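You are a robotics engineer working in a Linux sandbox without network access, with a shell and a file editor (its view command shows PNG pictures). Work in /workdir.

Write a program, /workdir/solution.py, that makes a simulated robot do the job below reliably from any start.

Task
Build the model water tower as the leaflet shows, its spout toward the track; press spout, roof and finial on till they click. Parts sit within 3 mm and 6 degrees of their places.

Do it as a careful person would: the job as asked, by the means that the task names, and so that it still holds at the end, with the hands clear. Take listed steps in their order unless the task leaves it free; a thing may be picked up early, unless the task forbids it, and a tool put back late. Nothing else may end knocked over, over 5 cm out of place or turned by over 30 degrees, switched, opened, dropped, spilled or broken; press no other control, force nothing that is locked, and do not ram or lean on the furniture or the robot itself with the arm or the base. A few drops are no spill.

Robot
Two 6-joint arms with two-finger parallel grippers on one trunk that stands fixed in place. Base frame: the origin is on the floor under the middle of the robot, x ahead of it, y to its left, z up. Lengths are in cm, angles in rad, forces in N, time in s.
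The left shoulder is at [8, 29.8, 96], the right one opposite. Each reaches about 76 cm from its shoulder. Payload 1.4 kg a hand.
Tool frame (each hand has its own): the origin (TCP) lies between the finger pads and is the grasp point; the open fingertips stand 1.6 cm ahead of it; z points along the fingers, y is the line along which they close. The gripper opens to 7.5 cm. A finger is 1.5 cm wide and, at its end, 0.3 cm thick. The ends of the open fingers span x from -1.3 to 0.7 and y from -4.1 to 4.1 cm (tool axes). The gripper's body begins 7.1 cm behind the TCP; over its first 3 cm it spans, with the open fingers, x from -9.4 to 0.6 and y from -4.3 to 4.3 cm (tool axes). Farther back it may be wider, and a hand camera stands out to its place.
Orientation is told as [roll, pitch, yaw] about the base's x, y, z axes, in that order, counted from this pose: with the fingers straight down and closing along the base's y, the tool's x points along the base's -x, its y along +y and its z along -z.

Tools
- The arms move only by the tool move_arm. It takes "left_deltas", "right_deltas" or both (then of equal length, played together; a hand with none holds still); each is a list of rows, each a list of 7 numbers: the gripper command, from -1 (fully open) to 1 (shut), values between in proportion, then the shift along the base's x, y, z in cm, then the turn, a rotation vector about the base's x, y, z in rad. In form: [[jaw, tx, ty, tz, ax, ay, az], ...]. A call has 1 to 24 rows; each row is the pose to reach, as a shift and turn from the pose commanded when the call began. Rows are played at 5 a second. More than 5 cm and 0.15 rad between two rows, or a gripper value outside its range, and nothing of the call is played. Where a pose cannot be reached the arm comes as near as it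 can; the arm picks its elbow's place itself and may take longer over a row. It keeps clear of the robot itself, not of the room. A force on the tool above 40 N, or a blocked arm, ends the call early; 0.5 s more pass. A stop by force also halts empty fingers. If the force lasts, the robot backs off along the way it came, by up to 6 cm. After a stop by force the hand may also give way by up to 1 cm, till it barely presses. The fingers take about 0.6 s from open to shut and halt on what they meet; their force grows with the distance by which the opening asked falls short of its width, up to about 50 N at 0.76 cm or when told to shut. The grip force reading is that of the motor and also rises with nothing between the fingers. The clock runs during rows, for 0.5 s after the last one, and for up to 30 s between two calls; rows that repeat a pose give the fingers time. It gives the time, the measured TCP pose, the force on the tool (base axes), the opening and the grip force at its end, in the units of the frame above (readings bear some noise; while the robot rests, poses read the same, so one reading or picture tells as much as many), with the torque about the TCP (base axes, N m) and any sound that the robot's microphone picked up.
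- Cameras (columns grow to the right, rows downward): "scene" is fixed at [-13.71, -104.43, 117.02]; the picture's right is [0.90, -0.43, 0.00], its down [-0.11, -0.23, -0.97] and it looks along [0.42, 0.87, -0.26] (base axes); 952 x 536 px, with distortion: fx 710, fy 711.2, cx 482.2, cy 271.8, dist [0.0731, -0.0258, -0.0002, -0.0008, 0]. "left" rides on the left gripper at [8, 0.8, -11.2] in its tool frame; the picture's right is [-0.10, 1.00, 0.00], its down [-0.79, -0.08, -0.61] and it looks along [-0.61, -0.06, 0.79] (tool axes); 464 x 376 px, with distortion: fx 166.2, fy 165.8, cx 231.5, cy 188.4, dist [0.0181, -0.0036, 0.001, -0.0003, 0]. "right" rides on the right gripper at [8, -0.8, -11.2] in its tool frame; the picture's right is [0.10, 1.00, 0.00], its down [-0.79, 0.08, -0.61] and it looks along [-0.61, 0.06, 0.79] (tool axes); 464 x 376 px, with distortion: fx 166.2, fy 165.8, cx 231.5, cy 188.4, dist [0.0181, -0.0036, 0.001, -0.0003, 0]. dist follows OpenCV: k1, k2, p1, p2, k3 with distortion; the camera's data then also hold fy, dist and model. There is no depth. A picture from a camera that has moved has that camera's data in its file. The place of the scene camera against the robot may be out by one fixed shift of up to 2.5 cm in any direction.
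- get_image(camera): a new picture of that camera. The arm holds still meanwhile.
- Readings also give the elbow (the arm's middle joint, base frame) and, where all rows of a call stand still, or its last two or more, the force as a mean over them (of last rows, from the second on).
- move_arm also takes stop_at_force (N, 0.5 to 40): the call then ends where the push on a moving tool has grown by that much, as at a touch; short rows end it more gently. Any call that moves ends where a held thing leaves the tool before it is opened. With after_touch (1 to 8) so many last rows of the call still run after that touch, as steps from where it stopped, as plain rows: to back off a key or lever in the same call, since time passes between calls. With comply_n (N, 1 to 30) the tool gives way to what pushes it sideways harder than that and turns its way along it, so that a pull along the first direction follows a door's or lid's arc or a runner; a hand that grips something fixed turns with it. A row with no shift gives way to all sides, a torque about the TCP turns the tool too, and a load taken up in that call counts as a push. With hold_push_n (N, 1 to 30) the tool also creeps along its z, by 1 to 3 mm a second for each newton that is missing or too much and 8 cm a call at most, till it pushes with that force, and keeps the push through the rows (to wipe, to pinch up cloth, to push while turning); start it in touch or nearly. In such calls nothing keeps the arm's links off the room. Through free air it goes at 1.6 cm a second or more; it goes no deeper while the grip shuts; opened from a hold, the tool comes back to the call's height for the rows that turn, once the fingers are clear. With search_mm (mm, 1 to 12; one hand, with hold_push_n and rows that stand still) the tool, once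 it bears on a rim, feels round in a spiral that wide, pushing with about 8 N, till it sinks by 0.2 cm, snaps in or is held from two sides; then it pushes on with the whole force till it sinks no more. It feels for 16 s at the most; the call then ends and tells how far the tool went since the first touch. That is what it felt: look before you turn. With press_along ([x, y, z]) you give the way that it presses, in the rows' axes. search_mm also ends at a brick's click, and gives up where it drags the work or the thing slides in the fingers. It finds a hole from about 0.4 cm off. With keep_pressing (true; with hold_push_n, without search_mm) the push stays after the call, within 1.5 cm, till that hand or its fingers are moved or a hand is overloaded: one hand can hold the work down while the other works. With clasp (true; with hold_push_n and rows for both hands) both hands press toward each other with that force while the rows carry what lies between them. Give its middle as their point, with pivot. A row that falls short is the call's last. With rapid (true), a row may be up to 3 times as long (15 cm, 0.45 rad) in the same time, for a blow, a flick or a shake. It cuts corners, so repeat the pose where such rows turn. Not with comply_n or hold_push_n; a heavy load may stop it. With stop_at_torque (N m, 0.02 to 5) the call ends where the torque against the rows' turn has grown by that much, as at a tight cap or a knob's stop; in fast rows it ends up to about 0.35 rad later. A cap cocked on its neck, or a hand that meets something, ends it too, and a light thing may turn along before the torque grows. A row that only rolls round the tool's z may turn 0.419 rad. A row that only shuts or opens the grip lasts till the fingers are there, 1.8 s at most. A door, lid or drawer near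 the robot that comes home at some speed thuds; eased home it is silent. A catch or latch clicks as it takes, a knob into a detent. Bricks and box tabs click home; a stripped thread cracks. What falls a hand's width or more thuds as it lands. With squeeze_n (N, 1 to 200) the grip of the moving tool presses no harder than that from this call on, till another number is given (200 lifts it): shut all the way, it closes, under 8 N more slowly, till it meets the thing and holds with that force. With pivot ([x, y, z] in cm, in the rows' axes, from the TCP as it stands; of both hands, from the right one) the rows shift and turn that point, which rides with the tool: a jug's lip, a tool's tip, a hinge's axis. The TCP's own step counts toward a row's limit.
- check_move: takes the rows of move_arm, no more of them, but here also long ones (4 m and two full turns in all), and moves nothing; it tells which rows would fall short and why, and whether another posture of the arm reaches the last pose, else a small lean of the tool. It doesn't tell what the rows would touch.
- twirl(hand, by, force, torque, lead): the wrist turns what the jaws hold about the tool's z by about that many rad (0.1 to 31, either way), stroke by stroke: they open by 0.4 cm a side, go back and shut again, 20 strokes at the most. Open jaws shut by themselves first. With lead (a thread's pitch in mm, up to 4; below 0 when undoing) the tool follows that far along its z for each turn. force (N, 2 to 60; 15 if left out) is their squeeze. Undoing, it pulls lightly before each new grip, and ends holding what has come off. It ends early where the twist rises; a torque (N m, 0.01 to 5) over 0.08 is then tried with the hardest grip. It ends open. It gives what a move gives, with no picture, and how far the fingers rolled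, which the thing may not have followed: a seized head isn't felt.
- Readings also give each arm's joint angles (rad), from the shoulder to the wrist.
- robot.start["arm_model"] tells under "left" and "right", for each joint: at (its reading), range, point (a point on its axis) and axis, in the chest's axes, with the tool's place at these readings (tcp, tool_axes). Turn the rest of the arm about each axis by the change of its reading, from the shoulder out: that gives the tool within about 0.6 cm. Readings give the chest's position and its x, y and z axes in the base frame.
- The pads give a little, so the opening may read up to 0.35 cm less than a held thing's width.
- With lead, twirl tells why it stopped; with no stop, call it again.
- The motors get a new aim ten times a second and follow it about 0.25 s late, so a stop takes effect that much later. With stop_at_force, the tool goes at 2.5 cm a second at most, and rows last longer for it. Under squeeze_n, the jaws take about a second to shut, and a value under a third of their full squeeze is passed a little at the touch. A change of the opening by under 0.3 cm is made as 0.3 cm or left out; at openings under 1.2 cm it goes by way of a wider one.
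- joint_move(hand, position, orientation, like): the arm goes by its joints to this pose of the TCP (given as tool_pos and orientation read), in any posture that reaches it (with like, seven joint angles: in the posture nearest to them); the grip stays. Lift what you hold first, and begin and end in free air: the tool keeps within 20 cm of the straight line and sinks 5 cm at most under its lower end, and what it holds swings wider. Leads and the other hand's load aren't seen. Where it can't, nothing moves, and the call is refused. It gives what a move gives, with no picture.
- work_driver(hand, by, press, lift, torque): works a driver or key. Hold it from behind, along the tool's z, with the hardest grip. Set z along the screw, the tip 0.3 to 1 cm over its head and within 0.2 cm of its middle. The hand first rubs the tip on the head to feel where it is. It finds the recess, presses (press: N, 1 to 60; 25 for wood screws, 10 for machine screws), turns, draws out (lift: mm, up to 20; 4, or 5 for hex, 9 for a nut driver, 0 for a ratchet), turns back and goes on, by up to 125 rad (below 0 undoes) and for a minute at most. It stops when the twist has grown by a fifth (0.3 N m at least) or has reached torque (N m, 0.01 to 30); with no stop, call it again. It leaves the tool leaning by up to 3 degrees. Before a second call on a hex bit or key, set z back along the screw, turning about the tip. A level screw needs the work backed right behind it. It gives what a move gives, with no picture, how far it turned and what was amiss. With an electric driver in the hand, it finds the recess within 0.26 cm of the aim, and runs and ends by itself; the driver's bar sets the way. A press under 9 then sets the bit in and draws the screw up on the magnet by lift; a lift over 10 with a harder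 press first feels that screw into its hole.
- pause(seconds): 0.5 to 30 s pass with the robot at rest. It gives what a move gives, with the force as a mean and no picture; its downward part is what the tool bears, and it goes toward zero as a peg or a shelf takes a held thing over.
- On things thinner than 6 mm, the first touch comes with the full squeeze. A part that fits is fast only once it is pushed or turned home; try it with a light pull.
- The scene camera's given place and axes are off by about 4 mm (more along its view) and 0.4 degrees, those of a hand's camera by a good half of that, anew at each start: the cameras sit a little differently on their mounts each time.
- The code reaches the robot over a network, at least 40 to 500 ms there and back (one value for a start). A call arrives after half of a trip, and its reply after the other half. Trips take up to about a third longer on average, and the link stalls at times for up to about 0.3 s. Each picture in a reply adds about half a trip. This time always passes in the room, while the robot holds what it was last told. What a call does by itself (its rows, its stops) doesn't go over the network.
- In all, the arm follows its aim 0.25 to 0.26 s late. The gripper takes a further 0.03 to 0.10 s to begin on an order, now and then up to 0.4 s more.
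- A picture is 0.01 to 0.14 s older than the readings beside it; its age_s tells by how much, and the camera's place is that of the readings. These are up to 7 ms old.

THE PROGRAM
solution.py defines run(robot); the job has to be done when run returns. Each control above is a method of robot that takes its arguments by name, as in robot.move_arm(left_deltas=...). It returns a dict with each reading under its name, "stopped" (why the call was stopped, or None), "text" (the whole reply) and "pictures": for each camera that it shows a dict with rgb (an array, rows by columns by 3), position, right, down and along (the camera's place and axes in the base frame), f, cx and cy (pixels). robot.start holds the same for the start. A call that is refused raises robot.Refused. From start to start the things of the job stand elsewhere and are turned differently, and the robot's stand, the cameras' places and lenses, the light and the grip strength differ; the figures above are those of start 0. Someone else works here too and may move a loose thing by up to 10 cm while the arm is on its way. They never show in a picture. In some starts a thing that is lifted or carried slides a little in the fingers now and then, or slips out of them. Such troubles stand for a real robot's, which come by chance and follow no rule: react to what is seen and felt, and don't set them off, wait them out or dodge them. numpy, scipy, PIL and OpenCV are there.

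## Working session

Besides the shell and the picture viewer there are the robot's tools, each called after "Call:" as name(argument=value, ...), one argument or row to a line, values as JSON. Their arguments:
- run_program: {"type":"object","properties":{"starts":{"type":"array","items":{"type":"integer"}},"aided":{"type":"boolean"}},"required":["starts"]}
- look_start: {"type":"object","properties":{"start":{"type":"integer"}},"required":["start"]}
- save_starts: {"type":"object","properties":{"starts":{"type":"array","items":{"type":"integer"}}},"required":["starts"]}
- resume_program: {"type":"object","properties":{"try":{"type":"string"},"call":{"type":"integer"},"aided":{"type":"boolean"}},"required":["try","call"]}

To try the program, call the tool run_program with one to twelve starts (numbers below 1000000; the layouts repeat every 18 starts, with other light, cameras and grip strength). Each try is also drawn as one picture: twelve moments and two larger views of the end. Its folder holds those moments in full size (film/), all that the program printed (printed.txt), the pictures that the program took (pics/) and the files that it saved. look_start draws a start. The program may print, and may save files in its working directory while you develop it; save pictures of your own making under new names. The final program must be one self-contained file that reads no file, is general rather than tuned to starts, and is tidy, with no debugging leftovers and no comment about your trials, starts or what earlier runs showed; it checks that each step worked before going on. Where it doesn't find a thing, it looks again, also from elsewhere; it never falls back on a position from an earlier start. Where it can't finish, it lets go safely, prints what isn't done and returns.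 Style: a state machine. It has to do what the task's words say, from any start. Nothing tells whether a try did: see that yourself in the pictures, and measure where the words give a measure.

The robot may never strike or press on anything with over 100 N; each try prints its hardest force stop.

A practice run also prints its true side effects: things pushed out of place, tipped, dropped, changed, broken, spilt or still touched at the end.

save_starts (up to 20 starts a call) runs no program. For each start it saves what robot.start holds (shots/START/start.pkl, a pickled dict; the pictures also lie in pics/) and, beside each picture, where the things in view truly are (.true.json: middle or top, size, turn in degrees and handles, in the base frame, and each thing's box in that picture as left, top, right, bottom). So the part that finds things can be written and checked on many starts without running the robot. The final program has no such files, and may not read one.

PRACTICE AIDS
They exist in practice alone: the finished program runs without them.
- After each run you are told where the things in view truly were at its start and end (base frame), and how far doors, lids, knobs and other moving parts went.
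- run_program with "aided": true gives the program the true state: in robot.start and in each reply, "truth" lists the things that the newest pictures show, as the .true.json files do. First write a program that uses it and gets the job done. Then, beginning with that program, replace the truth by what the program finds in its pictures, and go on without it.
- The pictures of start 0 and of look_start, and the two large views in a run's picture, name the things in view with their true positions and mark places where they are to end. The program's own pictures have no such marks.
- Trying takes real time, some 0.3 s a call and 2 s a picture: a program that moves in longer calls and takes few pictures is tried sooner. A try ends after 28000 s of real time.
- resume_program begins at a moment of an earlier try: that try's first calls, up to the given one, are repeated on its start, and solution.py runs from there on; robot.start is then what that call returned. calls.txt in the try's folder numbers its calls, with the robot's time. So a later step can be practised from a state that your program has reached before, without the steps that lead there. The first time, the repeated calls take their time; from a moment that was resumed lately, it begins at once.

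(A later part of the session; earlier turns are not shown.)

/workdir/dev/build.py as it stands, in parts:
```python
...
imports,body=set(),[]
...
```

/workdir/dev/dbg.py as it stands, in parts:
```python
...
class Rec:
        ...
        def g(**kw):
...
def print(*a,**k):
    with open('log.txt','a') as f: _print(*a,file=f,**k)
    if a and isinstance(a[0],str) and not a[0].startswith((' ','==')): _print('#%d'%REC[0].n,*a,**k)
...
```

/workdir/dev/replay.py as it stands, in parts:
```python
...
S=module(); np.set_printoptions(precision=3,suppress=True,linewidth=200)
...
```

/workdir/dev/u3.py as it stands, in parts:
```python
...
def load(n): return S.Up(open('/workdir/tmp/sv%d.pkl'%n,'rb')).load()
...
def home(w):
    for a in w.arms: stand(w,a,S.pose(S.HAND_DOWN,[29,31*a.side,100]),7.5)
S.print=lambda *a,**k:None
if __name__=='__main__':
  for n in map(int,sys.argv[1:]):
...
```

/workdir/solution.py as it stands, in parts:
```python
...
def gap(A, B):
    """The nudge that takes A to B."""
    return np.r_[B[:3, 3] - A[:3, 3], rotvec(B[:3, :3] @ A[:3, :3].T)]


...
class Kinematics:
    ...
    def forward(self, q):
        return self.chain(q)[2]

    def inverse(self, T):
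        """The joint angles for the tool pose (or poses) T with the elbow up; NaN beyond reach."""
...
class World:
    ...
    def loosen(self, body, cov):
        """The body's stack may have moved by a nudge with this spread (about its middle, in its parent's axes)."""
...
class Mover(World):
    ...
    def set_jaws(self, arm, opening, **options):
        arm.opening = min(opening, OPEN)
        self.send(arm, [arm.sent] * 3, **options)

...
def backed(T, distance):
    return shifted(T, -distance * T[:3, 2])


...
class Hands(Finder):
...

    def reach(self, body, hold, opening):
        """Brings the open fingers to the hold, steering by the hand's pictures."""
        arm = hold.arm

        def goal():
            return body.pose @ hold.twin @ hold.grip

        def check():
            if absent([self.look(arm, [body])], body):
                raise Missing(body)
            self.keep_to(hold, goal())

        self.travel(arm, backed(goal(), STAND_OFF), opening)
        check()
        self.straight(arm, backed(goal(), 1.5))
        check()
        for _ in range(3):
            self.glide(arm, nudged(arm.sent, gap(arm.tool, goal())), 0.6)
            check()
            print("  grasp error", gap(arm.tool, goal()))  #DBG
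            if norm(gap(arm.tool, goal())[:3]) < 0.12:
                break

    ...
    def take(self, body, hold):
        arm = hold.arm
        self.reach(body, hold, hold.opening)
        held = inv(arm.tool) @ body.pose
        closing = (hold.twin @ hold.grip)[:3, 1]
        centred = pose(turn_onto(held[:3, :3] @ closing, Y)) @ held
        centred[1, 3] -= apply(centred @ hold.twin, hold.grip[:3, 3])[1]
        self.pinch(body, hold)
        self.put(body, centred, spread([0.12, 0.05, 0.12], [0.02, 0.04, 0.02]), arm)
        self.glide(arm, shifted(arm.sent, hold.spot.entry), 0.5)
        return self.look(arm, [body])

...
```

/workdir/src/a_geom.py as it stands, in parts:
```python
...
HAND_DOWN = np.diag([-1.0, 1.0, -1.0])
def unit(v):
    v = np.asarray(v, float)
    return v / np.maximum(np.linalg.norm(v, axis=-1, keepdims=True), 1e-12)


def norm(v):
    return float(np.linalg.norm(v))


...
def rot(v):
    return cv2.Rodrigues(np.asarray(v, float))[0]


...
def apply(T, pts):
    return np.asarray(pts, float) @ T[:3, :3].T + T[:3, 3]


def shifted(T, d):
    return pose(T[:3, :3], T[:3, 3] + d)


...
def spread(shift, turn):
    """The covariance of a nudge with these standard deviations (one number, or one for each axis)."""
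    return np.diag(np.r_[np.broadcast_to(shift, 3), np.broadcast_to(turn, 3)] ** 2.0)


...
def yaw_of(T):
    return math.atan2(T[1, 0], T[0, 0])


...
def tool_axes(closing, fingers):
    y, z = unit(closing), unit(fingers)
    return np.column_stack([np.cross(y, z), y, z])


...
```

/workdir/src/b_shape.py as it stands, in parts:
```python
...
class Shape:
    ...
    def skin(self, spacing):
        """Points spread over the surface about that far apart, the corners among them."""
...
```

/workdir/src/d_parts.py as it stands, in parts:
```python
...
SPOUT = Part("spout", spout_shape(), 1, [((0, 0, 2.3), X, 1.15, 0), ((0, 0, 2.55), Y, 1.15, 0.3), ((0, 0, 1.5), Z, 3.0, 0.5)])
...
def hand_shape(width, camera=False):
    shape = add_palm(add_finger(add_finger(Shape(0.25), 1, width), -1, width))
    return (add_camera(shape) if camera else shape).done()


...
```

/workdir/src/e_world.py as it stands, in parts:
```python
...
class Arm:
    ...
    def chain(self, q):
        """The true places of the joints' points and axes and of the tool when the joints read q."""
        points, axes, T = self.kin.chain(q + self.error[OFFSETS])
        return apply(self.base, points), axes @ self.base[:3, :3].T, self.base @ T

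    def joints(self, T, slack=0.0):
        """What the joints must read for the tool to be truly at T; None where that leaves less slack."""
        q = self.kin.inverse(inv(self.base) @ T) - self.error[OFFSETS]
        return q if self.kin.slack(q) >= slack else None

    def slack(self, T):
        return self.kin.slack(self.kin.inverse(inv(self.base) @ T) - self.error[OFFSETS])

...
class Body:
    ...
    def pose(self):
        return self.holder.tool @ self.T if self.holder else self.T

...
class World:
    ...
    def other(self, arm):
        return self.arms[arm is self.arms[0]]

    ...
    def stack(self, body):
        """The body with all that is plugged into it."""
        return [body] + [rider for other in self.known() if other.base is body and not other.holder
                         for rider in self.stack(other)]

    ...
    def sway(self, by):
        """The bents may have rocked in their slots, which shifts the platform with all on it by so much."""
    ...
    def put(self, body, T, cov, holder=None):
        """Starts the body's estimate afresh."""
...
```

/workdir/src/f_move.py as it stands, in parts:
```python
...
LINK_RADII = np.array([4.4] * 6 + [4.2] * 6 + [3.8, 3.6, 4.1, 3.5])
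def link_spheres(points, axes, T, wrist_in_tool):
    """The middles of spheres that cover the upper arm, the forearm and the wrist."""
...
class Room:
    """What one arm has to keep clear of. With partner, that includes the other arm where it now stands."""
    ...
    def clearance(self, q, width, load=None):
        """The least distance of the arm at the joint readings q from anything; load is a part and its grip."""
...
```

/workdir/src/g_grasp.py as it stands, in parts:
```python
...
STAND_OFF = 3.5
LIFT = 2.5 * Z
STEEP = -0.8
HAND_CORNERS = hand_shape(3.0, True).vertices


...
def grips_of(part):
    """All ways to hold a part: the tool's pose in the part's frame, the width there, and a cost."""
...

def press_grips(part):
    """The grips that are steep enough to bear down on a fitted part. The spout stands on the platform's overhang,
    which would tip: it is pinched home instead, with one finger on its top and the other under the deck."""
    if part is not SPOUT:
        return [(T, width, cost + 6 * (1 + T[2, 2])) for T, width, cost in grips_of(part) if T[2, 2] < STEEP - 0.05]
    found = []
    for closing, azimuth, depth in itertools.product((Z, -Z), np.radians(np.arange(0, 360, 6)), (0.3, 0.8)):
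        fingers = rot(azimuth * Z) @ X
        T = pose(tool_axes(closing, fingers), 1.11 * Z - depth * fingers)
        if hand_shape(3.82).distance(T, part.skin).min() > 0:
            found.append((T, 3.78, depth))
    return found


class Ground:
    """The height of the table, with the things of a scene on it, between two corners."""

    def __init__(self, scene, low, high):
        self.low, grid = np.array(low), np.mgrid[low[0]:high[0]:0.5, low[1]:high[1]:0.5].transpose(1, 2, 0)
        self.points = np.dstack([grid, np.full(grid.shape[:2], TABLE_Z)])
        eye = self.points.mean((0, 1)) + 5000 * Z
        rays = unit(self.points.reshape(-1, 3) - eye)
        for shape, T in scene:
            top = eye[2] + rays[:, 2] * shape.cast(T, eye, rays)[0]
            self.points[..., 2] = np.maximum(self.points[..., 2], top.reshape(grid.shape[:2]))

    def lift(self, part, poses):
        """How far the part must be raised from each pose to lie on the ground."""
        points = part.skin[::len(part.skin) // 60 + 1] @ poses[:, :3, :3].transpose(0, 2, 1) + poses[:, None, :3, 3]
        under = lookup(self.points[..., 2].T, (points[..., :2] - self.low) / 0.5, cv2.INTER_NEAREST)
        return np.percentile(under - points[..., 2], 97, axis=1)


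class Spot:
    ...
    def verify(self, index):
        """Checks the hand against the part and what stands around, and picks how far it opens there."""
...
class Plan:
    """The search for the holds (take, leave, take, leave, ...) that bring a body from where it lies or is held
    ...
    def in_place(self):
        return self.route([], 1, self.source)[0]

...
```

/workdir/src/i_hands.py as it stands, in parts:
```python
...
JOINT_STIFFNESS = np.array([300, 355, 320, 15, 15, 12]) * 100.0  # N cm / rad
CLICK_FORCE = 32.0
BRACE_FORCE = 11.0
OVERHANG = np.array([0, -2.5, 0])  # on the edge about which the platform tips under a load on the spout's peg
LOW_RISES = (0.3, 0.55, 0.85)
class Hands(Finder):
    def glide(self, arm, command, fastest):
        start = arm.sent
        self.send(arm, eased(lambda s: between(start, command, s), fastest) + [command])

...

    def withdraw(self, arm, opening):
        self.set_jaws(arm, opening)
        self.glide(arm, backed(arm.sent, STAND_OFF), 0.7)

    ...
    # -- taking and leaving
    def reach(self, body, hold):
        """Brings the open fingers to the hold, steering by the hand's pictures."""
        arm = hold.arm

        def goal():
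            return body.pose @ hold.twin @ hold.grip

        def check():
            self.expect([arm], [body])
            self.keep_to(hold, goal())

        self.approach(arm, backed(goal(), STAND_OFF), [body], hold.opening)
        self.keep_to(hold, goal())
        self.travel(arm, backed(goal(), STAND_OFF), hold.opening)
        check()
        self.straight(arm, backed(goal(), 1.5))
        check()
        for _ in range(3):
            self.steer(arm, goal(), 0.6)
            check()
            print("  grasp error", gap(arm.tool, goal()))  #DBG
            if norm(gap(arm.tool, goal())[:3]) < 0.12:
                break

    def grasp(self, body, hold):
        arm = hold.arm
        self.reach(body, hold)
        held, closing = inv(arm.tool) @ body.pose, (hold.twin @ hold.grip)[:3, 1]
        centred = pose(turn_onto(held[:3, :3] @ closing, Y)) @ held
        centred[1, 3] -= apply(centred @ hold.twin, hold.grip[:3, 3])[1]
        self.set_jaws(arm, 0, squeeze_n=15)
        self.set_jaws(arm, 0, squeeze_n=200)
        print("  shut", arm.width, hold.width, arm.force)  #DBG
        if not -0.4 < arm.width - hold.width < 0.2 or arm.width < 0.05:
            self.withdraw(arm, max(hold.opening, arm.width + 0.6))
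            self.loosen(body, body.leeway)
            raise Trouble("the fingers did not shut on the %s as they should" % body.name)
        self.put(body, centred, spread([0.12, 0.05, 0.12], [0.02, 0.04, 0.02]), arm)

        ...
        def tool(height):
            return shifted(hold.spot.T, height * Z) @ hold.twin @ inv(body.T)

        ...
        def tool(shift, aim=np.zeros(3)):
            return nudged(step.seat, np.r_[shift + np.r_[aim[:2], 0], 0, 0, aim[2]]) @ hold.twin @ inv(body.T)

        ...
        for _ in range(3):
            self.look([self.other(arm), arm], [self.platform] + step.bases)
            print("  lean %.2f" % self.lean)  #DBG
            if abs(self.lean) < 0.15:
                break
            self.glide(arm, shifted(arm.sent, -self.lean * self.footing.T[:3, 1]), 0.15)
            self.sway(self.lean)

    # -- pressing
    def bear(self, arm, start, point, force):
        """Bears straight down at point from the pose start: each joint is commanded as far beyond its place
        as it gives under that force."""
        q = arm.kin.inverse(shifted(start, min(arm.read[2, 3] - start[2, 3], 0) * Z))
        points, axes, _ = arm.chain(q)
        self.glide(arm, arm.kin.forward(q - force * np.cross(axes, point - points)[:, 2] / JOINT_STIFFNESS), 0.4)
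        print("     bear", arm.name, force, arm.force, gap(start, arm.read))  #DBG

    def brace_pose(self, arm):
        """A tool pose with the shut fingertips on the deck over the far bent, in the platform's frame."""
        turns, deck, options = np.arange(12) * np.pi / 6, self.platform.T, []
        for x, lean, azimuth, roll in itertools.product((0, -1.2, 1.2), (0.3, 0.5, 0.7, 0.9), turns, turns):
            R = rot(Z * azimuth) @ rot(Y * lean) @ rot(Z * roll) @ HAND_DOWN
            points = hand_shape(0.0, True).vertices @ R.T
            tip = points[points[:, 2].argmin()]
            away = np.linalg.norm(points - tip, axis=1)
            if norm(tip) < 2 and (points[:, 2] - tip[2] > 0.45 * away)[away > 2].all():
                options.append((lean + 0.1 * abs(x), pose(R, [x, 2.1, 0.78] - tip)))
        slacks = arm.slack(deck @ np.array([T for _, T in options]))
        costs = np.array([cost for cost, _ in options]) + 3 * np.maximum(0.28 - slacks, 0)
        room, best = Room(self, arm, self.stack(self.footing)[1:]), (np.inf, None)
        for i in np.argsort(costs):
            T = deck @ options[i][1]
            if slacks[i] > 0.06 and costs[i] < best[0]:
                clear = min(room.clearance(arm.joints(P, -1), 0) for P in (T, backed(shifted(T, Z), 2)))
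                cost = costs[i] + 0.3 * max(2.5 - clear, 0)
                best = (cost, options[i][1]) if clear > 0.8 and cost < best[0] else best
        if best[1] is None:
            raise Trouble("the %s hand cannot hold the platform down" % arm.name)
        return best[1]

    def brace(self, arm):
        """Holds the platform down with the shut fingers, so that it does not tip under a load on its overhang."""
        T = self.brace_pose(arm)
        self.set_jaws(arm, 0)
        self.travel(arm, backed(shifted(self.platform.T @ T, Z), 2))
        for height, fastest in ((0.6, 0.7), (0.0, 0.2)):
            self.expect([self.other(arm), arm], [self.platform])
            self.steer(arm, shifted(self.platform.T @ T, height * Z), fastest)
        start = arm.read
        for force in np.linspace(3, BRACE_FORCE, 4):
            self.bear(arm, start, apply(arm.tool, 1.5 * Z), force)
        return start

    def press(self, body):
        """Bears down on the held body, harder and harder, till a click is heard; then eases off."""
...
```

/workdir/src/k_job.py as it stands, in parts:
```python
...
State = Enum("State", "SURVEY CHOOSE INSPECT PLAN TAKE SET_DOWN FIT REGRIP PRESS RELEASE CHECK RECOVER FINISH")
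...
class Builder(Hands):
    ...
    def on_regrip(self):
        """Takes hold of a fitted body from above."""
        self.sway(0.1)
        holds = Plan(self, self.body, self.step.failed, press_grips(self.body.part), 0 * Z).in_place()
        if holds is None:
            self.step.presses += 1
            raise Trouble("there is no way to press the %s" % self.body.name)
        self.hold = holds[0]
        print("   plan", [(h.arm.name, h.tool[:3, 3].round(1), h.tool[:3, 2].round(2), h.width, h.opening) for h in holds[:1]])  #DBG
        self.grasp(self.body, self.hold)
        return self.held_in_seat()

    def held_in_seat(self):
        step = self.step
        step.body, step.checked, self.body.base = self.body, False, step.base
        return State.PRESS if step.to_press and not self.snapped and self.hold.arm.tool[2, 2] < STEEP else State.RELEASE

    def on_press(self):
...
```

View /workdir/start0/pics/000_scene.png

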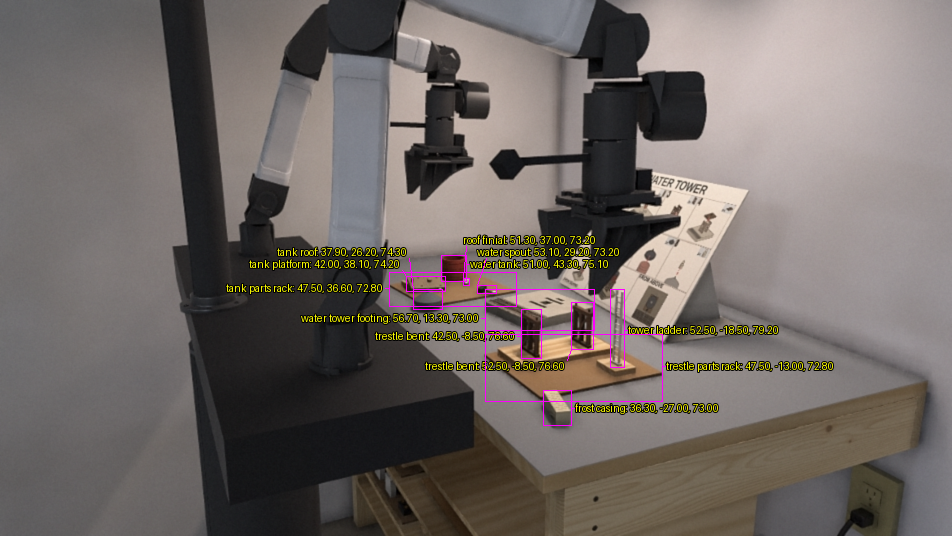

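```bash
cd /workdir/runs; for r in 020_start7 020_start0 020_start2 020_start13; do echo "#### $r"; awk '/^== .* PRESS spout/{p=1;c=0} p{print; c++} /^== .* (CHECK|RECOVER)/{if(p&&c>2){p=0}}' $r/log.txt | cut -c1-190 | head -48; done; grep -n "def push" -A22 ../src_bak3/i_hands.py
```

```text
#### 020_start7
== 755 PRESS spout  cpu 209
   plan [('left', array([35.8,  1.6, 84.6]), array([-0.29, -0.37, -0.88]), np.float64(6.783614129124338), 7.5)]
   #757 look l foo[0.70/284] spout[0.64/48]
   #759 look l foo[0.77/234] spout[0.65/53]
   #761 look l foo[0.75/239] spout[0.67/52]
  grasp error [ 0.077  0.036  0.083 -0.007 -0.005  0.001]
     push 4.0 [-0.2  0.1  6.3] [-0.05  -0.01  -0.16  -0.001  0.003 -0.001]
     push 8.0 [-0.3  2.   9.2] [-0.08  -0.02  -0.27   0.001  0.004 -0.001]
     push 12.0 [ 2.  -1.1 15.3] [-0.15  -0.02  -0.36  -0.001  0.007 -0.   ]
     push 16.0 [-0.9  1.4 18.2] [-0.11  -0.03  -0.41   0.004  0.01  -0.002]
     push 20.0 [-0.5  1.8 21.8] [-0.07   0.04  -0.49   0.005  0.008 -0.004]
     push 24.0 [ 0.8  2.  25.9] [-0.08   0.1   -0.61   0.004  0.005 -0.   ]
     push 28.0 [-0.3  1.4 29.3] [-0.09   0.24  -0.84   0.008  0.007 -0.   ]
     push 32.0 [ 1.4  0.4 33. ] [-0.12   0.31  -1.18   0.014  0.01   0.001]
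   #771 TEXT left joints allow a turn about the tool's z of: [1.571, -2.618]
   #771 TEXT stopped in row 3 (left hand): the force on the tool passed its limit at 42 N (the readings are from after the stop); the commanded pose is now the measured one
press: the left arm was stopped: stopped in row 3 (left hand): the force on the tool passed its limit at 42 N (the readings are from after the stop); the commanded pose is now the measured o
== 771 RECOVER spout  cpu 209
== 773 PRESS spout  cpu 209
   plan [('left', array([35.5,  2.2, 84.4]), array([-0.09, -0.71, -0.7 ]), np.float64(6.783614129124338), 7.5)]
   #776 look l foo[0.75/209] spout[!0.18/55]
press: the spout is not where it was
== 776 RECOVER spout  cpu 209
== 794 PRESS spout  cpu 213
   plan [('left', array([35.5,  2.2, 84.4]), array([-0.09, -0.71, -0.7 ]), np.float64(6.783614129124338), 7.5)]
   #797 look l foo[0.77/170] spout[!0.19/55]
press: the spout is not where it was
== 797 RECOVER spout  cpu 213
#### 020_start0
== 389 PRESS spout  cpu 146
the spout was not heard to click
== 389 CHOOSE spout  cpu 146
      truth [53.2 12.6 82.8] (-80.0, 0) est [53.212 12.652 82.683] -81 1
== 389 INSPECT tank  cpu 146
   #392 look l tan[0.67/99]
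   #396 look l tan[0.65/170] foo[0.80/77]
      believed 370 tank [50.994 43.456 75.15 ] [ 0.007 -0.002  1.   ] 0.73/166 0.76/164
      found 373 tank [50.996 43.427 75.179] [ 0.005 -0.003  1.   ] 0.72/166 0.76/163
      found 370 tank [50.994 43.456 75.15 ] [ 0.007 -0.002  1.   ] 0.73/166 0.76/164
      rest tank [ 0.    -0.    -0.081 -0.003 -0.005  0.   ] 2.1418010502759426
== 396 PLAN tank  cpu 147
      truth [51.  43.3 75.1] (-146.0, 0) est [51.01  43.399 75.136] -0 0
   plan [('left', array([50.8, 43.5, 77. ]), array([ 0.35, -0.2 , -0.92]), np.float64(5.6), np.float64(7.3)), ('left', array([58.4, 13.7, 85.3]), array([ 0.25, -0.32, -0.91]), np.float64(5.6
== 396 TAKE tank  cpu 147
   #399 look l tan[0.63/146] foo[0.60/99] tank[0.73/145]
   #401 look l tan[0.60/121] foo[0.62/91] tank[0.68/152]
   #403 look l tan[0.58/115] foo[0.58/92] tank[0.58/161]
  grasp error [-0.099 -0.    -0.012  0.002  0.001  0.001]
  shut 5.48 5.6 [1.1 1.2 0.8]
   #407 look l tan[0.60/110] foo[0.62/116] tank[0.52/149]
== 407 PLAN tank  cpu 148
   plan [('left', array([50.8, 43.4, 79.3]), array([ 0.34, -0.2 , -0.92]), np.float64(5.48), None), ('left', array([58.5, 13.7, 85.4]), array([ 0.25, -0.32, -0.91]), np.float64(5.48), np.flo
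== 407 FIT tank  cpu 148
   #415 look r tre[0.78/81] foo[0.74/225] atform[0.55/92] tank[0.69/89]
   #416 look l foo[0.75/170] atform[0.66/96] tank[0.51/150]
   #418 look r tre[0.78/81] foo[0.72/226] atform[0.48/73] tank[0.72/83]
   #419 look l foo[0.78/181] atform[0.69/107] tank[0.48/150]
   #421 look r tre[0.78/81] foo[0.71/226] atform[0.53/69] tank[0.69/90]
   #422 look l foo[0.80/185] atform[0.68/110] tank[0.52/150]
   #424 look r tre[0.77/81] foo[0.71/225] atform[0.56/63] tank[0.69/86]
   #425 look l foo[0.78/201] atform[0.69/109] tank[0.49/150]
  hover [0. 0. 0.] [-0.131  0.042  0.884 -0.001  0.003  0.   ]
   #427 look r tre[0.74/81] foo[0.70/225] atform[0.51/67] tank[0.69/85]
   #428 look l foo[0.76/180 s21] atform[0.69/111] tank[0.49/150]
  hover [0. 0. 0.] [ 0.116 -0.009  1.279 -0.003 -0.004  0.   ]
   #430 look r tre[0.77/81] foo[0.72/225] atform[0.54/64] tank[0.69/87]
   #431 look l foo[0.77/191 s15] atform[0.69/110] tank[0.48/150]
  hover [0. 0. 0.] [ 0.101 -0.002  1.045 -0.002 -0.002 -0.   ]
   #433 look r tre[0.80/81] foo[0.70/225] atform[0.50/60 s10] tank[0.71/89]
   #434 look l foo[0.76/204 s11] atform[0.68/109] tank[0.46/150]
  hover [0. 0. 0.] [-0.055  0.01   0.712 -0.     0.009  0.   ]
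     over 0.15 sunk 0.16 [ 3.8 -1.4 -0.8]
     over 0.4 sunk 0.25 [ 1.5 -0.7  0.5]
     over 0.7 sunk 0.47 [-3.7  0.1 -0.4]
     home sunk 0.69 [ 7.6 -1.5  5. ]
== 441 CHECK tank  cpu 150
#### 020_start2
== 463 PRESS spout  cpu 145
   plan [('right', array([41.9, -9.1, 84.4]), array([-0.23,  0.52, -0.82]), np.float64(6.783614129124338), 7.5)]
   #466 look r foo[0.60/225] spout[0.62/53]
   #468 look r foo[0.63/215] spout[0.58/58]
   #470 look r foo[0.66/198] spout[0.56/61]
  grasp error [-0.041 -0.039  0.014  0.004 -0.006 -0.004]
     push 4.0 [-2.8 -1.3  4. ] [ 0.05  -0.06   0.02  -0.004  0.     0.   ]
     push 8.0 [ 1.6 -0.1  9.1] [ 0.04  -0.08  -0.12  -0.008 -0.008  0.007]
     push 12.0 [ 2.4 -0.3 13.6] [ 0.05  -0.16  -0.22  -0.01  -0.009  0.008]
     push 16.0 [ 0.5 -1.6 18. ] [ 0.17  -0.21  -0.3   -0.011 -0.01   0.008]
     push 20.0 [-1.6 -2.  21.7] [ 0.16  -0.24  -0.38  -0.011 -0.015  0.011]
     push 24.0 [-1.2 -2.1 26. ] [ 0.22  -0.27  -0.44  -0.015 -0.014  0.012]
     push 28.0 [-0.2 -1.3 29.8] [ 0.08  -0.39  -0.67  -0.019 -0.006  0.014]
     push 32.0 [-1.2 -1.3 30.3] [ 0.03  -0.47  -1.01  -0.023 -0.002  0.015]
   #480 TEXT heard: snap
     push 36.0 [-0.4 -0.9 37.8] [-0.01  -0.53  -1.19  -0.025 -0.007  0.018]
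   #481 TRUE MOVE platform [41.5 -8.4 81. ] [40.7 -8.2 81.1] -103.0 1
   #481 TRUE MOVE spout [36.9 -7.2 82.6] [36.2 -7.1 82.7] -106.0 1
   #483 TRUE MOVE platform [40.7 -8.2 81.1] [41.5 -8.4 81. ] -103.0 0
   #483 TRUE MOVE spout [36.1 -7.1 82.7] [36.9 -7.3 82.6] -106.0 0
== 483 CHECK spout  cpu 146
#### 020_start13
== 348 PRESS spout  cpu 183
   plan [('right', array([40.9,  5.9, 84.4]), array([-0.27,  0.65, -0.71]), np.float64(6.783614129124338), 7.5)]
   #351 look r foo[0.71/178] spout[0.51/54]
   #353 look r foo[0.70/171] spout[0.49/59]
   #355 look r foo[0.70/179] spout[0.51/62]
  grasp error [-0.006  0.048 -0.129  0.002  0.001  0.014]
   #357 look r foo[0.68/179] spout[0.53/60]
  grasp error [ 0.013  0.042  0.177  0.005 -0.008  0.017]
   #359 look r foo[0.68/192] spout[0.55/61]
  grasp error [ 0.026 -0.059  0.145  0.002 -0.     0.008]
     push 4.0 [1.5 1.1 3.8] [-0.15  -0.04  -0.05   0.001 -0.003 -0.005]
     push 8.0 [3.2 2.2 6.1] [-0.19  -0.2   -0.17  -0.007  0.    -0.003]
     push 12.0 [-2.6 -2.5  9.5] [-0.24  -0.18  -0.29  -0.012 -0.    -0.002]
     push 16.0 [-2.  -2.6 13.2] [-0.23  -0.19  -0.4   -0.016  0.004 -0.002]
     push 20.0 [ 1.1 -0.5 19.9] [-0.24  -0.26  -0.51  -0.011  0.002 -0.001]
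     push 24.0 [-1.   0.5 24. ] [-0.28  -0.26  -0.65  -0.008  0.005 -0.001]
     push 28.0 [ 0.  -0.5 26.4] [-0.39  -0.28  -0.86  -0.011  0.014  0.   ]
     push 32.0 [ 1.1 -0.1 29.2] [-0.46  -0.35  -1.34  -0.019  0.02  -0.001]
     push 36.0 [ 2.9 -0.5 36.4] [-0.51  -0.39  -1.53  -0.021  0.021 -0.007]
== 372 CHECK spout  cpu 184
== 374 PRESS spout  cpu 184
   plan [('left', array([41.2,  8.2, 84.3]), array([-0.36, -0.59, -0.73]), np.float64(6.783614129124338), 7.5)]
   #377 look l foo[0.72/123] tan[0.83/16] spout[0.72/45 s13]
   #379 look l foo[0.72/59] tan[!0.75/7] spout[0.76/42]
   #381 look l foo[0.56/28] tan[0.80/11] spout[0.80/20]
  grasp error [ 0.07  -0.174  0.088 -0.005  0.003  0.006]
   #383 look l foo[0.52/19] tan[0.82/12]
  grasp error [ 0.057  0.074 -0.034  0.002  0.002  0.   ]
     push 4.0 [-0.3  0.2  3.5] [-0.19  -0.06  -0.11   0.001  0.004  0.001]
     push 8.0 [-2.8 -0.2  6.5] [-0.02   0.12  -0.3    0.004 -0.001 -0.001]
     push 12.0 [ 0.8  0.4 11. ] [-0.19   0.16  -0.44  -0.     0.001 -0.003]
     push 16.0 [-0.2  0.  13.9] [-0.19   0.09  -0.53   0.001  0.003 -0.007]
     push 20.0 [-2.2  0.3 19.8] [-0.17   0.15  -0.64  -0.005  0.004 -0.007]
     push 24.0 [-2.4  0.  23.9] [-0.27   0.1   -0.73  -0.005  0.001 -0.007]
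     push 28.0 [-1.2  0.2 28. ] [-0.22   0.1   -0.82  -0.008  0.003 -0.009]
     push 32.0 [-1.1  0.7 31.6] [-0.39   0.14  -1.05  -0.006  0.003 -0.009]
     push 36.0 [ 0.1  1.  32.4] [-0.42   0.22  -1.33  -0.005  0.01  -0.009]
== 396 CHECK spout  cpu 185
== 398 PRESS spout  cpu 185
   plan [('left', array([41. ,  7.8, 84.5]), array([-0.35, -0.55, -0.76]), np.float64(6.783614129124338), 7.5)]
   #402 look l foo[0.67/192] spout[0.63/56]
   #404 look l foo[0.69/184] spout[0.69/61]
   #406 look l foo[0.70/197] spout[0.68/63]
  grasp error [ 0.172  0.014  0.188 -0.008 -0.006  0.005]
   #408 look l foo[0.68/193] spout[0.66/63]
  grasp error [-0.026  0.178 -0.12   0.003  0.002  0.006]
   #410 look l foo[0.67/188] spout[0.68/65]
  grasp error [0.194 0.104 0.035 0.    0.002 0.003]
189:    def push(self, arm, point, most):
190-        """Bears straight down at point, harder and harder, till a click is heard; then eases off.
191-        Each joint is commanded as far beyond its place as it gives under that force."""
192-        start, snaps = arm.read, self.snaps
193-
194-        def command(force):
195-            q = arm.kin.inverse(shifted(start, min(arm.read[2, 3] - start[2, 3], 0) * Z))
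196-            points, axes, _ = arm.chain(q)
197-            return arm.kin.forward(q - force * np.cross(axes, point - points)[:, 2] / JOINT_STIFFNESS)
198-
199-        for force in np.arange(4, most + 1, 4):
200-            self.glide(arm, command(force), 0.4)
201-            drift = gap(start, arm.read)
202-            print("     push", force, arm.force, drift)  #DBG
203-            if self.snaps > snaps or arm.force[2] > most or norm(drift[:2]) > 0.6 or drift[2] < -1.8:
204-                break
205-        self.glide(arm, command(0), 0.5)
206-
207-    def peck(self, arm, step, free):
208-        """Lowers the held part, which has so much free way to the joint's mouth; tells whether it went in."""
209-        hover, level = arm.sent, arm.read[2, 3]
210-        for over in (0.15, 0.4, 0.7):
211-            self.glide(arm, shifted(hover, -(free + over) * Z), 0.5)
```

```bash
cd /workdir/dev; export OMP_NUM_THREADS=1; cat > u6.py <<'E'
"""two-hand press feasibility: shut fingertips for both"""
from u3 import *
import itertools
globals().update({k:v for k,v in S.__dict__.items() if k not in ('print','__name__','run')})
turns=np.arange(12)*np.pi/6
def tips(leans):
    out=[]
    for lean,az,roll in itertools.product(leans,turns,turns):
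        R=rot(Z*az)@rot(Y*lean)@rot(Z*(roll-az))@HAND_DOWN; points=hand_shape(0.0,True).vertices@R.T; tip=points[points[:,2].argmin()]; away=np.linalg.norm(points-tip,axis=1)
        if norm(tip)<2 and (points[:,2]-tip[2]>0.4*away)[away>2].all(): out.append((lean,pose(R,-tip)))
    return out
P=tips((0.15,0.35,0.55)); B=tips((0.3,0.55,0.8,1.0)); print(len(P),len(B))
HS=hand_shape(0.0,True).skin(2.5); print(len(HS))
for n in map(int,sys.argv[1:]):
    w=load(n); used=[]
    for st in w.steps[:5]:
        b=next(b for b in w.parts if b.part is st.part and b not in used); used.append(b); w.put(b,st.seat,spread(.1,.01)); b.base=st.base
    home(w); res=[]
    def cands(arm,opts,pt):
        room=Room(w,arm,w.stack(w.footing)[1:],partner=False); Ts=np.array([w.platform.T@shifted(T,pt) for _,T in opts]); sl=arm.slack(Ts); out=[]
        for (l,_),T,s in zip(opts,Ts,sl):
            if s>0.1:
                q=arm.joints(T); 
                if room.clearance(q,0)>1.5:
                    j,a,_=arm.chain(q); out.append((l,s,T,np.vstack([apply(T,HS),link_spheres(j,a,T,arm.kin.wrist_in_tool)[6:]])))
        return out
    rad=np.r_[np.zeros(len(HS)),LINK_RADII[6:]]
    for arm in w.arms:
        p=cands(arm,P,[0,-3.9,3.9]); c=cands(w.other(arm),B,[0,2.3,.78])
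        best={}
        for a in p[::2]:
            for e in c[::2]:
                d=(cdist(a[3],e[3])-rad-rad[:,None]).min()
                if d>best.get(a[0],(-9,))[0]: best[a[0]]=(round(d,1),e[0])
        res.append('%s %d/%d %s'%(arm.name[0],len(p),len(c),{k:(float(v[0]),v[1]) for k,v in best.items()}))
    print(n,w.footing.T[:2,3].round(),'%.0f'%np.degrees(yaw_of(w.footing.T)),*res,flush=True)
E
(timeout 550 python u6.py 0 1 2 3 4 5 6 7 8 > /tmp/a.txt &  timeout 550 python u6.py 9 10 11 12 13 14 15 16 17 > /tmp/b.txt; wait); cat /tmp/a.txt /tmp/b.txt
```

```text
228 96
114
0 [58. 13.] -82 l 65/0 {} r 0/17 {}
1 [46.  6.] 76 l 79/34 {0.15: (1.1, 0.55), 0.35: (0.7, 0.55), 0.55: (0.4, 0.55)} r 27/56 {0.15: (3.1, 0.55), 0.35: (2.3, 0.55), 0.55: (4.1, 0.55)}
2 [42. -9.] -103 l 65/51 {0.15: (1.9, 0.3), 0.35: (1.8, 0.3), 0.55: (2.9, 0.3)} r 146/18 {0.15: (1.5, 0.55), 0.35: (1.7, 0.55), 0.55: (3.0, 0.55)}
3 [42. -7.] 93 l 34/50 {0.15: (0.1, 0.55), 0.35: (1.0, 0.55), 0.55: (0.5, 0.3)} r 87/39 {0.15: (3.8, 0.55), 0.35: (3.1, 0.55), 0.55: (4.1, 0.55)}
4 [ 32. -11.] -167 l 104/65 {0.15: (1.9, 0.3), 0.35: (2.2, 0.55), 0.55: (3.2, 0.3)} r 142/33 {0.15: (0.7, 0.3), 0.35: (0.4, 0.3), 0.55: (0.7, 0.3)}
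5 [53.  8.] -173 l 66/7 {0.15: (1.9, 0.3), 0.35: (2.1, 0.3), 0.55: (0.5, 0.3)} r 4/27 {0.55: (-2.2, 0.55)}
6 [47. 10.] -10 l 104/7 {0.15: (-1.5, 0.55), 0.35: (-1.5, 0.3), 0.55: (0.3, 0.3)} r 36/51 {0.15: (4.2, 0.55), 0.35: (3.8, 0.55), 0.55: (5.2, 0.55)}
7 [36.  2.] -65 l 142/46 {0.15: (1.1, 0.55), 0.35: (1.7, 0.55), 0.55: (1.9, 0.3)} r 136/51 {0.15: (2.1, 0.55), 0.35: (3.3, 0.55), 0.55: (4.9, 0.55)}
8 [46.  2.] -68 l 123/26 {0.15: (1.0, 0.55), 0.35: (1.7, 0.55), 0.55: (2.3, 0.55)} r 93/41 {0.15: (2.8, 0.55), 0.35: (3.6, 0.55), 0.55: (4.8, 0.55)}
228 96
114
9 [53.  2.] 132 l 17/20 {0.15: (0.5, 0.3), 0.35: (2.7, 0.55), 0.55: (1.3, 0.3)} r 4/26 {0.55: (0.5, 0.55)}
10 [52.  2.] -33 l 23/11 {0.15: (-0.2, 0.55), 0.35: (0.6, 0.55), 0.55: (0.8, 0.55)} r 46/20 {0.15: (2.9, 0.55), 0.35: (3.6, 0.55), 0.55: (4.9, 0.55)}
11 [40.  8.] -3 l 135/31 {0.15: (0.1, 0.3), 0.35: (-0.3, 0.3), 0.55: (0.8, 0.3)} r 96/54 {0.15: (3.4, 0.55), 0.35: (3.5, 0.55), 0.55: (4.5, 0.55)}
12 [56. -5.] -82 l 10/11 {0.35: (1.1, 0.55), 0.55: (1.0, 0.3)} r 51/5 {0.15: (-1.4, 0.55), 0.35: (0.6, 0.55), 0.55: (0.7, 0.55)}
13 [41.  7.] -95 l 136/29 {0.15: (1.2, 0.3), 0.35: (1.4, 0.3), 0.55: (2.1, 0.3)} r 71/45 {0.15: (1.4, 0.55), 0.35: (1.5, 0.55), 0.55: (3.2, 0.55)}
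14 [52.  4.] -33 l 47/8 {0.15: (-3.5, 0.55), 0.35: (-1.1, 0.3), 0.55: (0.5, 0.3)} r 31/33 {0.15: (1.7, 0.55), 0.35: (3.6, 0.55), 0.55: (4.8, 0.55)}
15 [59. -1.] -10 l 4/5 {0.55: (-3.0, 0.55)} r 8/7 {0.35: (3.1, 0.55), 0.55: (4.4, 0.55)}
16 [31. 12.] -2 l 150/36 {0.15: (2.3, 0.55), 0.35: (2.6, 0.55), 0.55: (2.3, 0.55)} r 105/56 {0.15: (3.3, 0.55), 0.35: (3.8, 0.55), 0.55: (5.2, 0.55)}
17 [32.  6.] 152 l 143/55 {0.15: (2.9, 0.3), 0.35: (3.9, 0.55), 0.55: (5.2, 0.55)} r 103/61 {0.15: (1.4, 0.3), 0.35: (1.0, 0.55), 0.55: (2.2, 0.3)}
```

```bash
cd /workdir; cp -r src src_bak4; python - <<'E'
import re
p='src/g_grasp.py'; s=open(p).read()
a=s.index('def press_grips'); b=s.index('class Ground')
s=s[:a]+'''def press_grips(part):
    """The grips that are steep enough to bear down on a fitted part.

    The spout stands on the platform's overhang, which would tip. So one finger goes on the spout, and the other
    under the deck's near edge, to pinch it home, or just over the deck's far end, to catch that as it rises.
    """
    if part is not SPOUT:
        return [(T, width, cost + 6 * (1 + T[2, 2])) for T, width, cost in grips_of(part) if T[2, 2] < STEEP - 0.05]
    found = []
    for sense, lean in itertools.product((1, -1), np.radians(np.arange(-72, 73, 6))):
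        for top, deck, pinched in (((0, 0.57, 3), (0, -0.7, -0.93), True), ((0, 0, 3), (0, 6.2, 0.35), False)):
            span, middle = np.subtract(top, deck), np.add(top, deck) / 2
            R = tool_axes(sense * span, rot(unit(span) * lean) @ np.cross(span, X if pinched else -X))
            if pinched:
                found.append((pose(R, middle + 0.1 * Z - 0.7 * R[:, 2]), norm(span), lean ** 2))
            elif abs(lean) < 0.65:
                tip = R @ [np.clip(-4 * R[2, 0], -0.5, 0.5), 0, 1.5]
                found.append((pose(R, middle + HOVER * Z - tip), norm(span) - 0.26, 2 + 4 * lean ** 2))
    return found


'''+s[b:]
s=s.replace("STEEP = -0.8\n","STEEP = -0.8\nHOVER = 0.6\n")
open(p,'w').write(s)
E
cd dev; cat > u5.py <<'E'
from u3 import *
globals().update({k:v for k,v in S.__dict__.items() if k not in ('print','__name__','run')})
G=press_grips(SPOUT); print(len(G),[(T[:3,2].round(2),T[:3,3].round(2),round(w,2)) for T,w,c in G if c in (0,2)])
for n in map(int,sys.argv[1:]):
    w=load(n); used=[]
    for st in w.steps[:5]:
        b=next(b for b in w.parts if b.part is st.part and b not in used); used.append(b); w.put(b,st.seat,spread(.1,.01)); b.base=st.base
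    home(w); out=[]
    for GG in ([g for g in G if g[1]<5],[g for g in G if g[1]>5]):
        p=Plan(w,b,[],GG,0*Z); h=p.in_place(); s=p.source
        for i in zip(*np.nonzero(np.isfinite(s.cost))):
            if i not in s.openings: s.verify(i)
        ok=np.isfinite(s.cost)
        out.append('%s %.1f %s'%(ok.sum((1,2)),(s.cost[...,0]+p.costs).min(), h and '%s %s o%.1f s%.2f c%.2f'%(h[0].arm.name[0],h[0].grip[:3,2].round(2),h[0].opening,h[0].arm.slack(h[0].tool),p.rooms[w.arms.index(h[0].arm)].clearance(h[0].arm.joints(h[0].tool),h[0].opening))))
    print(n,w.footing.T[:2,3].round(),'%.0f'%np.degrees(yaw_of(w.footing.T)),' | '.join(out),flush=True)
E
export OMP_NUM_THREADS=1; cat replay.py | head -20; timeout 550 python u5.py $(seq 0 17)
```

```text
"""Replays the looks of a run from a checkpoint with the present src.  from replay import *"""
import sys,os,glob,json,re,subprocess,types,builtins
import numpy as np, cv2
def module():
    out='/workdir/tmp/sol_%d.py'%os.getpid()
    subprocess.run(['python','/workdir/dev/build.py','out='+out],check=True)
    m=types.ModuleType('solution'); src=open(out).read(); os.remove(out); sys.modules['solution']=m
    exec(compile(src,'sol','exec'),m.__dict__); m.print=builtins.print; m.World.look=m._look
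    return m
S=module(); np.set_printoptions(precision=3,suppress=True,linewidth=200)
def rundir(name): return sorted(glob.glob('/workdir/runs/%s'%name.replace('_','_start')))[0]
IDX={}
def picture(d,n):
    if d not in IDX:
        fs=sorted((x for x in glob.glob(d+'/pics/*.json') if 'true' not in x and '/000_' not in x),key=lambda x:int(os.path.basename(x).split('_')[0]))
        ns=[int(l.split()[0]) for l in open(d+'/calls.txt') if 'get_image' in l]
        IDX[d]=dict(zip(ns[::-1],fs[::-1]))
    f=[IDX[d][n]]
    p=json.load(open(f[0])); p['rgb']=cv2.imread(f[0][:-4]+'png')[...,::-1].copy()
    return f[0].split('_')[-1][:-5],p
76 [(array([ 0.  ,  0.95, -0.31]), array([ 0.  , -0.73,  1.35]), 4.13), (array([ 0.  , -0.39, -0.92]), array([0.  , 3.69, 3.65]), 6.48), (array([ 0.  ,  0.95, -0.31]), array([ 0.  , -0.73,  1.35]), 4.13), (array([ 0.  , -0.39, -0.92]), array([0.  , 3.69, 3.65]), 6.48)]
0 [58. 13.] -82 [19 30] 1.0 l [ 0.    0.95 -0.31] o5.8 s0.56 c0.85 | [0 0] inf None
1 [46.  6.] 76 [0 0] inf None | [23  6] 2.1 l [ 0.   -0.39 -0.92] o7.5 s0.88 c0.74
2 [42. -9.] -103 [4 0] 2.9 l [ 0.5   0.82 -0.27] o5.8 s0.16 c0.86 | [0 4] 3.1 r [-0.41 -0.36 -0.84] o7.5 s0.38 c0.70
3 [42. -7.] 93 [0 0] inf None | [ 8 17] 2.1 l [ 0.   -0.39 -0.92] o7.5 s0.55 c0.74
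4 [ 32. -11.] -167 [7 0] 1.0 l [ 0.21  0.93 -0.3 ] o5.8 s0.44 c0.84 | [ 0 11] 2.1 r [ 0.   -0.39 -0.92] o7.5 s0.83 c0.74
5 [53.  8.] -173 [12  1] 1.1 l [-0.31  0.9  -0.29] o5.8 s0.39 c0.85 | [2 3] 2.9 r [-0.41 -0.36 -0.84] o7.5 s0.48 c0.70
6 [47. 10.] -10 [ 3 23] 1.0 r [ 0.    0.95 -0.31] o5.8 s0.47 c0.86 | [7 0] 2.1 l [ 0.   -0.39 -0.92] o7.5 s0.43 c0.75
7 [36.  2.] -65 [0 2] 3.2 r [-0.87  0.48 -0.15] o5.8 s0.09 c0.85 | [6 1] 2.4 l [ 0.21 -0.38 -0.9 ] o7.5 s0.40 c0.72
8 [46.  2.] -68 [ 3 27] 1.0 r [ 0.    0.95 -0.31] o5.8 s0.40 c0.87 | [4 0] 2.9 l [ 0.41 -0.36 -0.84] o7.5 s0.52 c0.70
9 [53.  2.] 132 [0 0] inf None | [ 4 23] 2.1 r [ 0.   -0.39 -0.92] o7.5 s0.63 c0.74
10 [52.  2.] -33 [ 8 35] 1.0 r [ 0.    0.95 -0.31] o5.8 s0.59 c0.86 | [3 0] 2.9 l [ 0.41 -0.36 -0.84] o7.5 s0.61 c0.70
11 [40.  8.] -3 [ 0 12] 1.0 r [ 0.    0.95 -0.31] o5.8 s0.35 c0.86 | [10  0] 2.1 l [ 0.   -0.39 -0.92] o7.5 s0.85 c0.74
12 [56. -5.] -82 [24 35] 1.0 l [ 0.    0.95 -0.31] o5.8 s0.33 c0.86 | [0 0] inf None
13 [41.  7.] -95 [0 0] inf None | [4 1] 3.9 r [-0.59 -0.32 -0.74] o7.5 s0.42 c0.68
14 [52.  4.] -33 [ 8 35] 0.9 r [ 0.    0.95 -0.31] o5.8 s0.64 c0.86 | [4 0] 2.5 l [ 0.31 -0.37 -0.87] o7.5 s0.59 c0.71
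15 [59. -1.] -10 [ 4 23] 1.0 r [ 0.21  0.93 -0.3 ] o5.8 s0.41 c0.85 | [3 0] 3.4 l [ 0.5  -0.34 -0.8 ] o7.5 s0.60 c0.69
16 [31. 12.] -2 [0 7] 1.0 r [ 0.    0.95 -0.31] o5.8 s0.48 c0.86 | [13  0] 2.1 l [ 0.   -0.39 -0.92] o7.5 s0.66 c0.74
17 [32.  6.] 152 [2 0] 2.0 l [-0.1   0.95 -0.31] o5.8 s0.08 c0.85 | [ 7 22] 2.1 r [ 0.   -0.39 -0.92] o7.5 s0.70 c0.74
```

```bash
cd /workdir; python - <<'E'
p='src/g_grasp.py'; s=open(p).read()
a=s.index('    found = []\n    for sense, lean'); b=s.index('class Ground')
s=s[:a]+'''    found, near_edge, far_end = [], np.array([0, -0.7, -0.93]), np.array([0, 6.2, 0.35])
    for top, deck, most, cost in (((0, 0.57, 3), near_edge, 66, 0), ((0, 1.47, 2.42), near_edge, 36, 1.5),
                                  ((0, 0, 3), far_end, 36, 2)):
        span, middle = top - deck, (top + deck) / 2
        for closing, lean in itertools.product((span, -span), np.radians(np.arange(-most, most + 1, 6))):
            R = tool_axes(closing, rot(unit(span) * lean) @ np.cross(span, X if deck is near_edge else -X))
            if deck is near_edge:
                found.append((pose(R, middle + 0.1 * Z - 0.7 * R[:, 2]), norm(span), cost + lean ** 2))
            else:
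                tip = R @ [np.clip(-4 * R[2, 0], -0.5, 0.5), 0, 1.5]
                found.append((pose(R, middle + HOVER * Z - tip), norm(span) - 0.26, cost + 4 * lean ** 2))
    return found


'''+s[b:]
open(p,'w').write(s)

p='src/i_hands.py'; s=open(p).read()
a=s.index('    # -- pressing')
s=s[:a]+'''    # -- pressing
    def bear(self, arm, point):
        """Bears straight down at point, harder and harder, till a click is heard; then eases off.
        Each joint is commanded as far beyond its place as it gives under that force."""
        start = arm.read

        def command(force):
            q = arm.kin.inverse(shifted(start, min(arm.read[2, 3] - start[2, 3], 0) * Z))
            points, axes, _ = arm.chain(q)
            return arm.kin.forward(q - force * np.cross(axes, point - points)[:, 2] / JOINT_STIFFNESS)

        for force in np.arange(4, CLICK_FORCE + 4, 4):
            self.glide(arm, command(force), 0.4)
            drift = gap(start, arm.read)
            print("     bear", arm.name, force, arm.force, drift)  #DBG
            if self.snapped or arm.force[2] > CLICK_FORCE or norm(drift[:2]) > 0.7 or drift[2] < -2:
                break
        self.glide(arm, command(0), 0.4)
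        self.sway(0.2)

    def press_spout(self, spout, hold):
        """Pinches the spout and the deck together, or bears on the spout with the other finger over the deck."""
        arm = hold.arm
        if hold.width < 5:
            self.reach(spout, hold, hold.opening)
            for squeeze in (12, 25, 45):
                if not self.snapped:
                    self.set_jaws(arm, 0, squeeze_n=squeeze)
                    print("     pinch", squeeze, arm.width, arm.force)  #DBG
            self.withdraw(arm, hold.opening, squeeze_n=200)
        else:
            self.reach(spout, hold, hold.width)
            self.glide(arm, shifted(arm.sent, -HOVER * Z), 0.2)
            self.bear(arm, apply(self.platform.T, OVERHANG))
            self.glide(arm, shifted(arm.sent, 0.8 * Z), 0.2)
            self.withdraw(arm, hold.width)
        self.sway(0.3)
'''
s=s.replace("CLICK_FORCE = 32.0\nBRACE_FORCE = 11.0\n","CLICK_FORCE = 30.0\n")
s=s.replace('''    def withdraw(self, arm, opening):
        self.set_jaws(arm, opening)
''','''    def withdraw(self, arm, opening, **options):
        self.set_jaws(arm, opening, **options)
''')
s=s.replace("def reach(self, body, hold):","def reach(self, body, hold, opening):").replace("[body], hold.opening)\n        self.keep_to","[body], opening)\n        self.keep_to").replace("backed(goal(), STAND_OFF), hold.opening)","backed(goal(), STAND_OFF), opening)").replace("self.reach(body, hold)\n","self.reach(body, hold, hold.opening)\n")
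open(p,'w').write(s)

p='src/k_job.py'; s=open(p).read()
s=s.replace('''        self.grasp(self.body, self.hold)
        return self.held_in_seat()
''','''        if self.body.part is SPOUT:
            return State.PRESS
        self.grasp(self.body, self.hold)
        return self.held_in_seat()
''')
s=s.replace('''        return State.PRESS if step.to_press and not self.snapped and self.hold.arm.tool[2, 2] < STEEP else State.RELEASE
''','''        steep = self.hold.arm.tool[2, 2] < STEEP and step.part is not SPOUT
        return State.PRESS if step.to_press and steep and not self.snapped else State.RELEASE
''')
s=s.replace('''        self.step.presses += 1
        self.press(self.body)
        if not self.snapped:
            self.step.failed.append(self.hold)
        return State.RELEASE
''','''        step, body = self.step, self.body
        step.presses, step.checked = step.presses + 1, False
        if body.holder:
            self.bear(body.holder, body.centre)
        else:
            self.press_spout(body, self.hold)
        self.loosen(body, spread([0.05, 0.05, 0.1], 0.01))
        if not self.snapped:
            step.failed.append(self.hold)
        return State.RELEASE if body.holder else State.CHECK
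''')
open(p,'w').write(s)
E
cd dev; export OMP_NUM_THREADS=1; timeout 550 python u5.py 1 2 7 13 17; cd ..; python dev/build.py; python -m pyflakes solution.py 2>/dev/null | head
```

```text
98 [(array([ 0.  ,  0.95, -0.31]), array([ 0.  , -0.73,  1.35]), 4.13), (array([ 0.  ,  0.95, -0.31]), array([ 0.  , -0.73,  1.35]), 4.13), (array([ 0.  , -0.39, -0.92]), array([0.  , 3.69, 3.65]), 6.48), (array([ 0.  , -0.39, -0.92]), array([0.  , 3.69, 3.65]), 6.48)]
1 [46.  6.] 76 [0 0] inf None | [23  6] 2.1 l [ 0.   -0.39 -0.92] o7.5 s0.88 c0.74
2 [42. -9.] -103 [15 11] 2.1 r [ 0.    0.84 -0.54] o5.7 s0.40 c0.85 | [0 4] 3.1 r [-0.41 -0.36 -0.84] o7.5 s0.38 c0.70
7 [36.  2.] -65 [4 3] 2.3 l [ 0.    0.84 -0.54] o5.7 s0.36 c0.62 | [6 1] 2.4 l [ 0.21 -0.38 -0.9 ] o7.5 s0.40 c0.72
13 [41.  7.] -95 [3 9] 2.1 r [ 0.    0.84 -0.54] o5.7 s0.44 c0.85 | [4 1] 3.9 r [-0.59 -0.32 -0.74] o7.5 s0.42 c0.68
17 [32.  6.] 152 [9 0] 2.0 l [-0.1   0.83 -0.54] o5.7 s0.30 c0.84 | [ 7 22] 2.1 r [ 0.   -0.39 -0.92] o7.5 s0.70 c0.74
```

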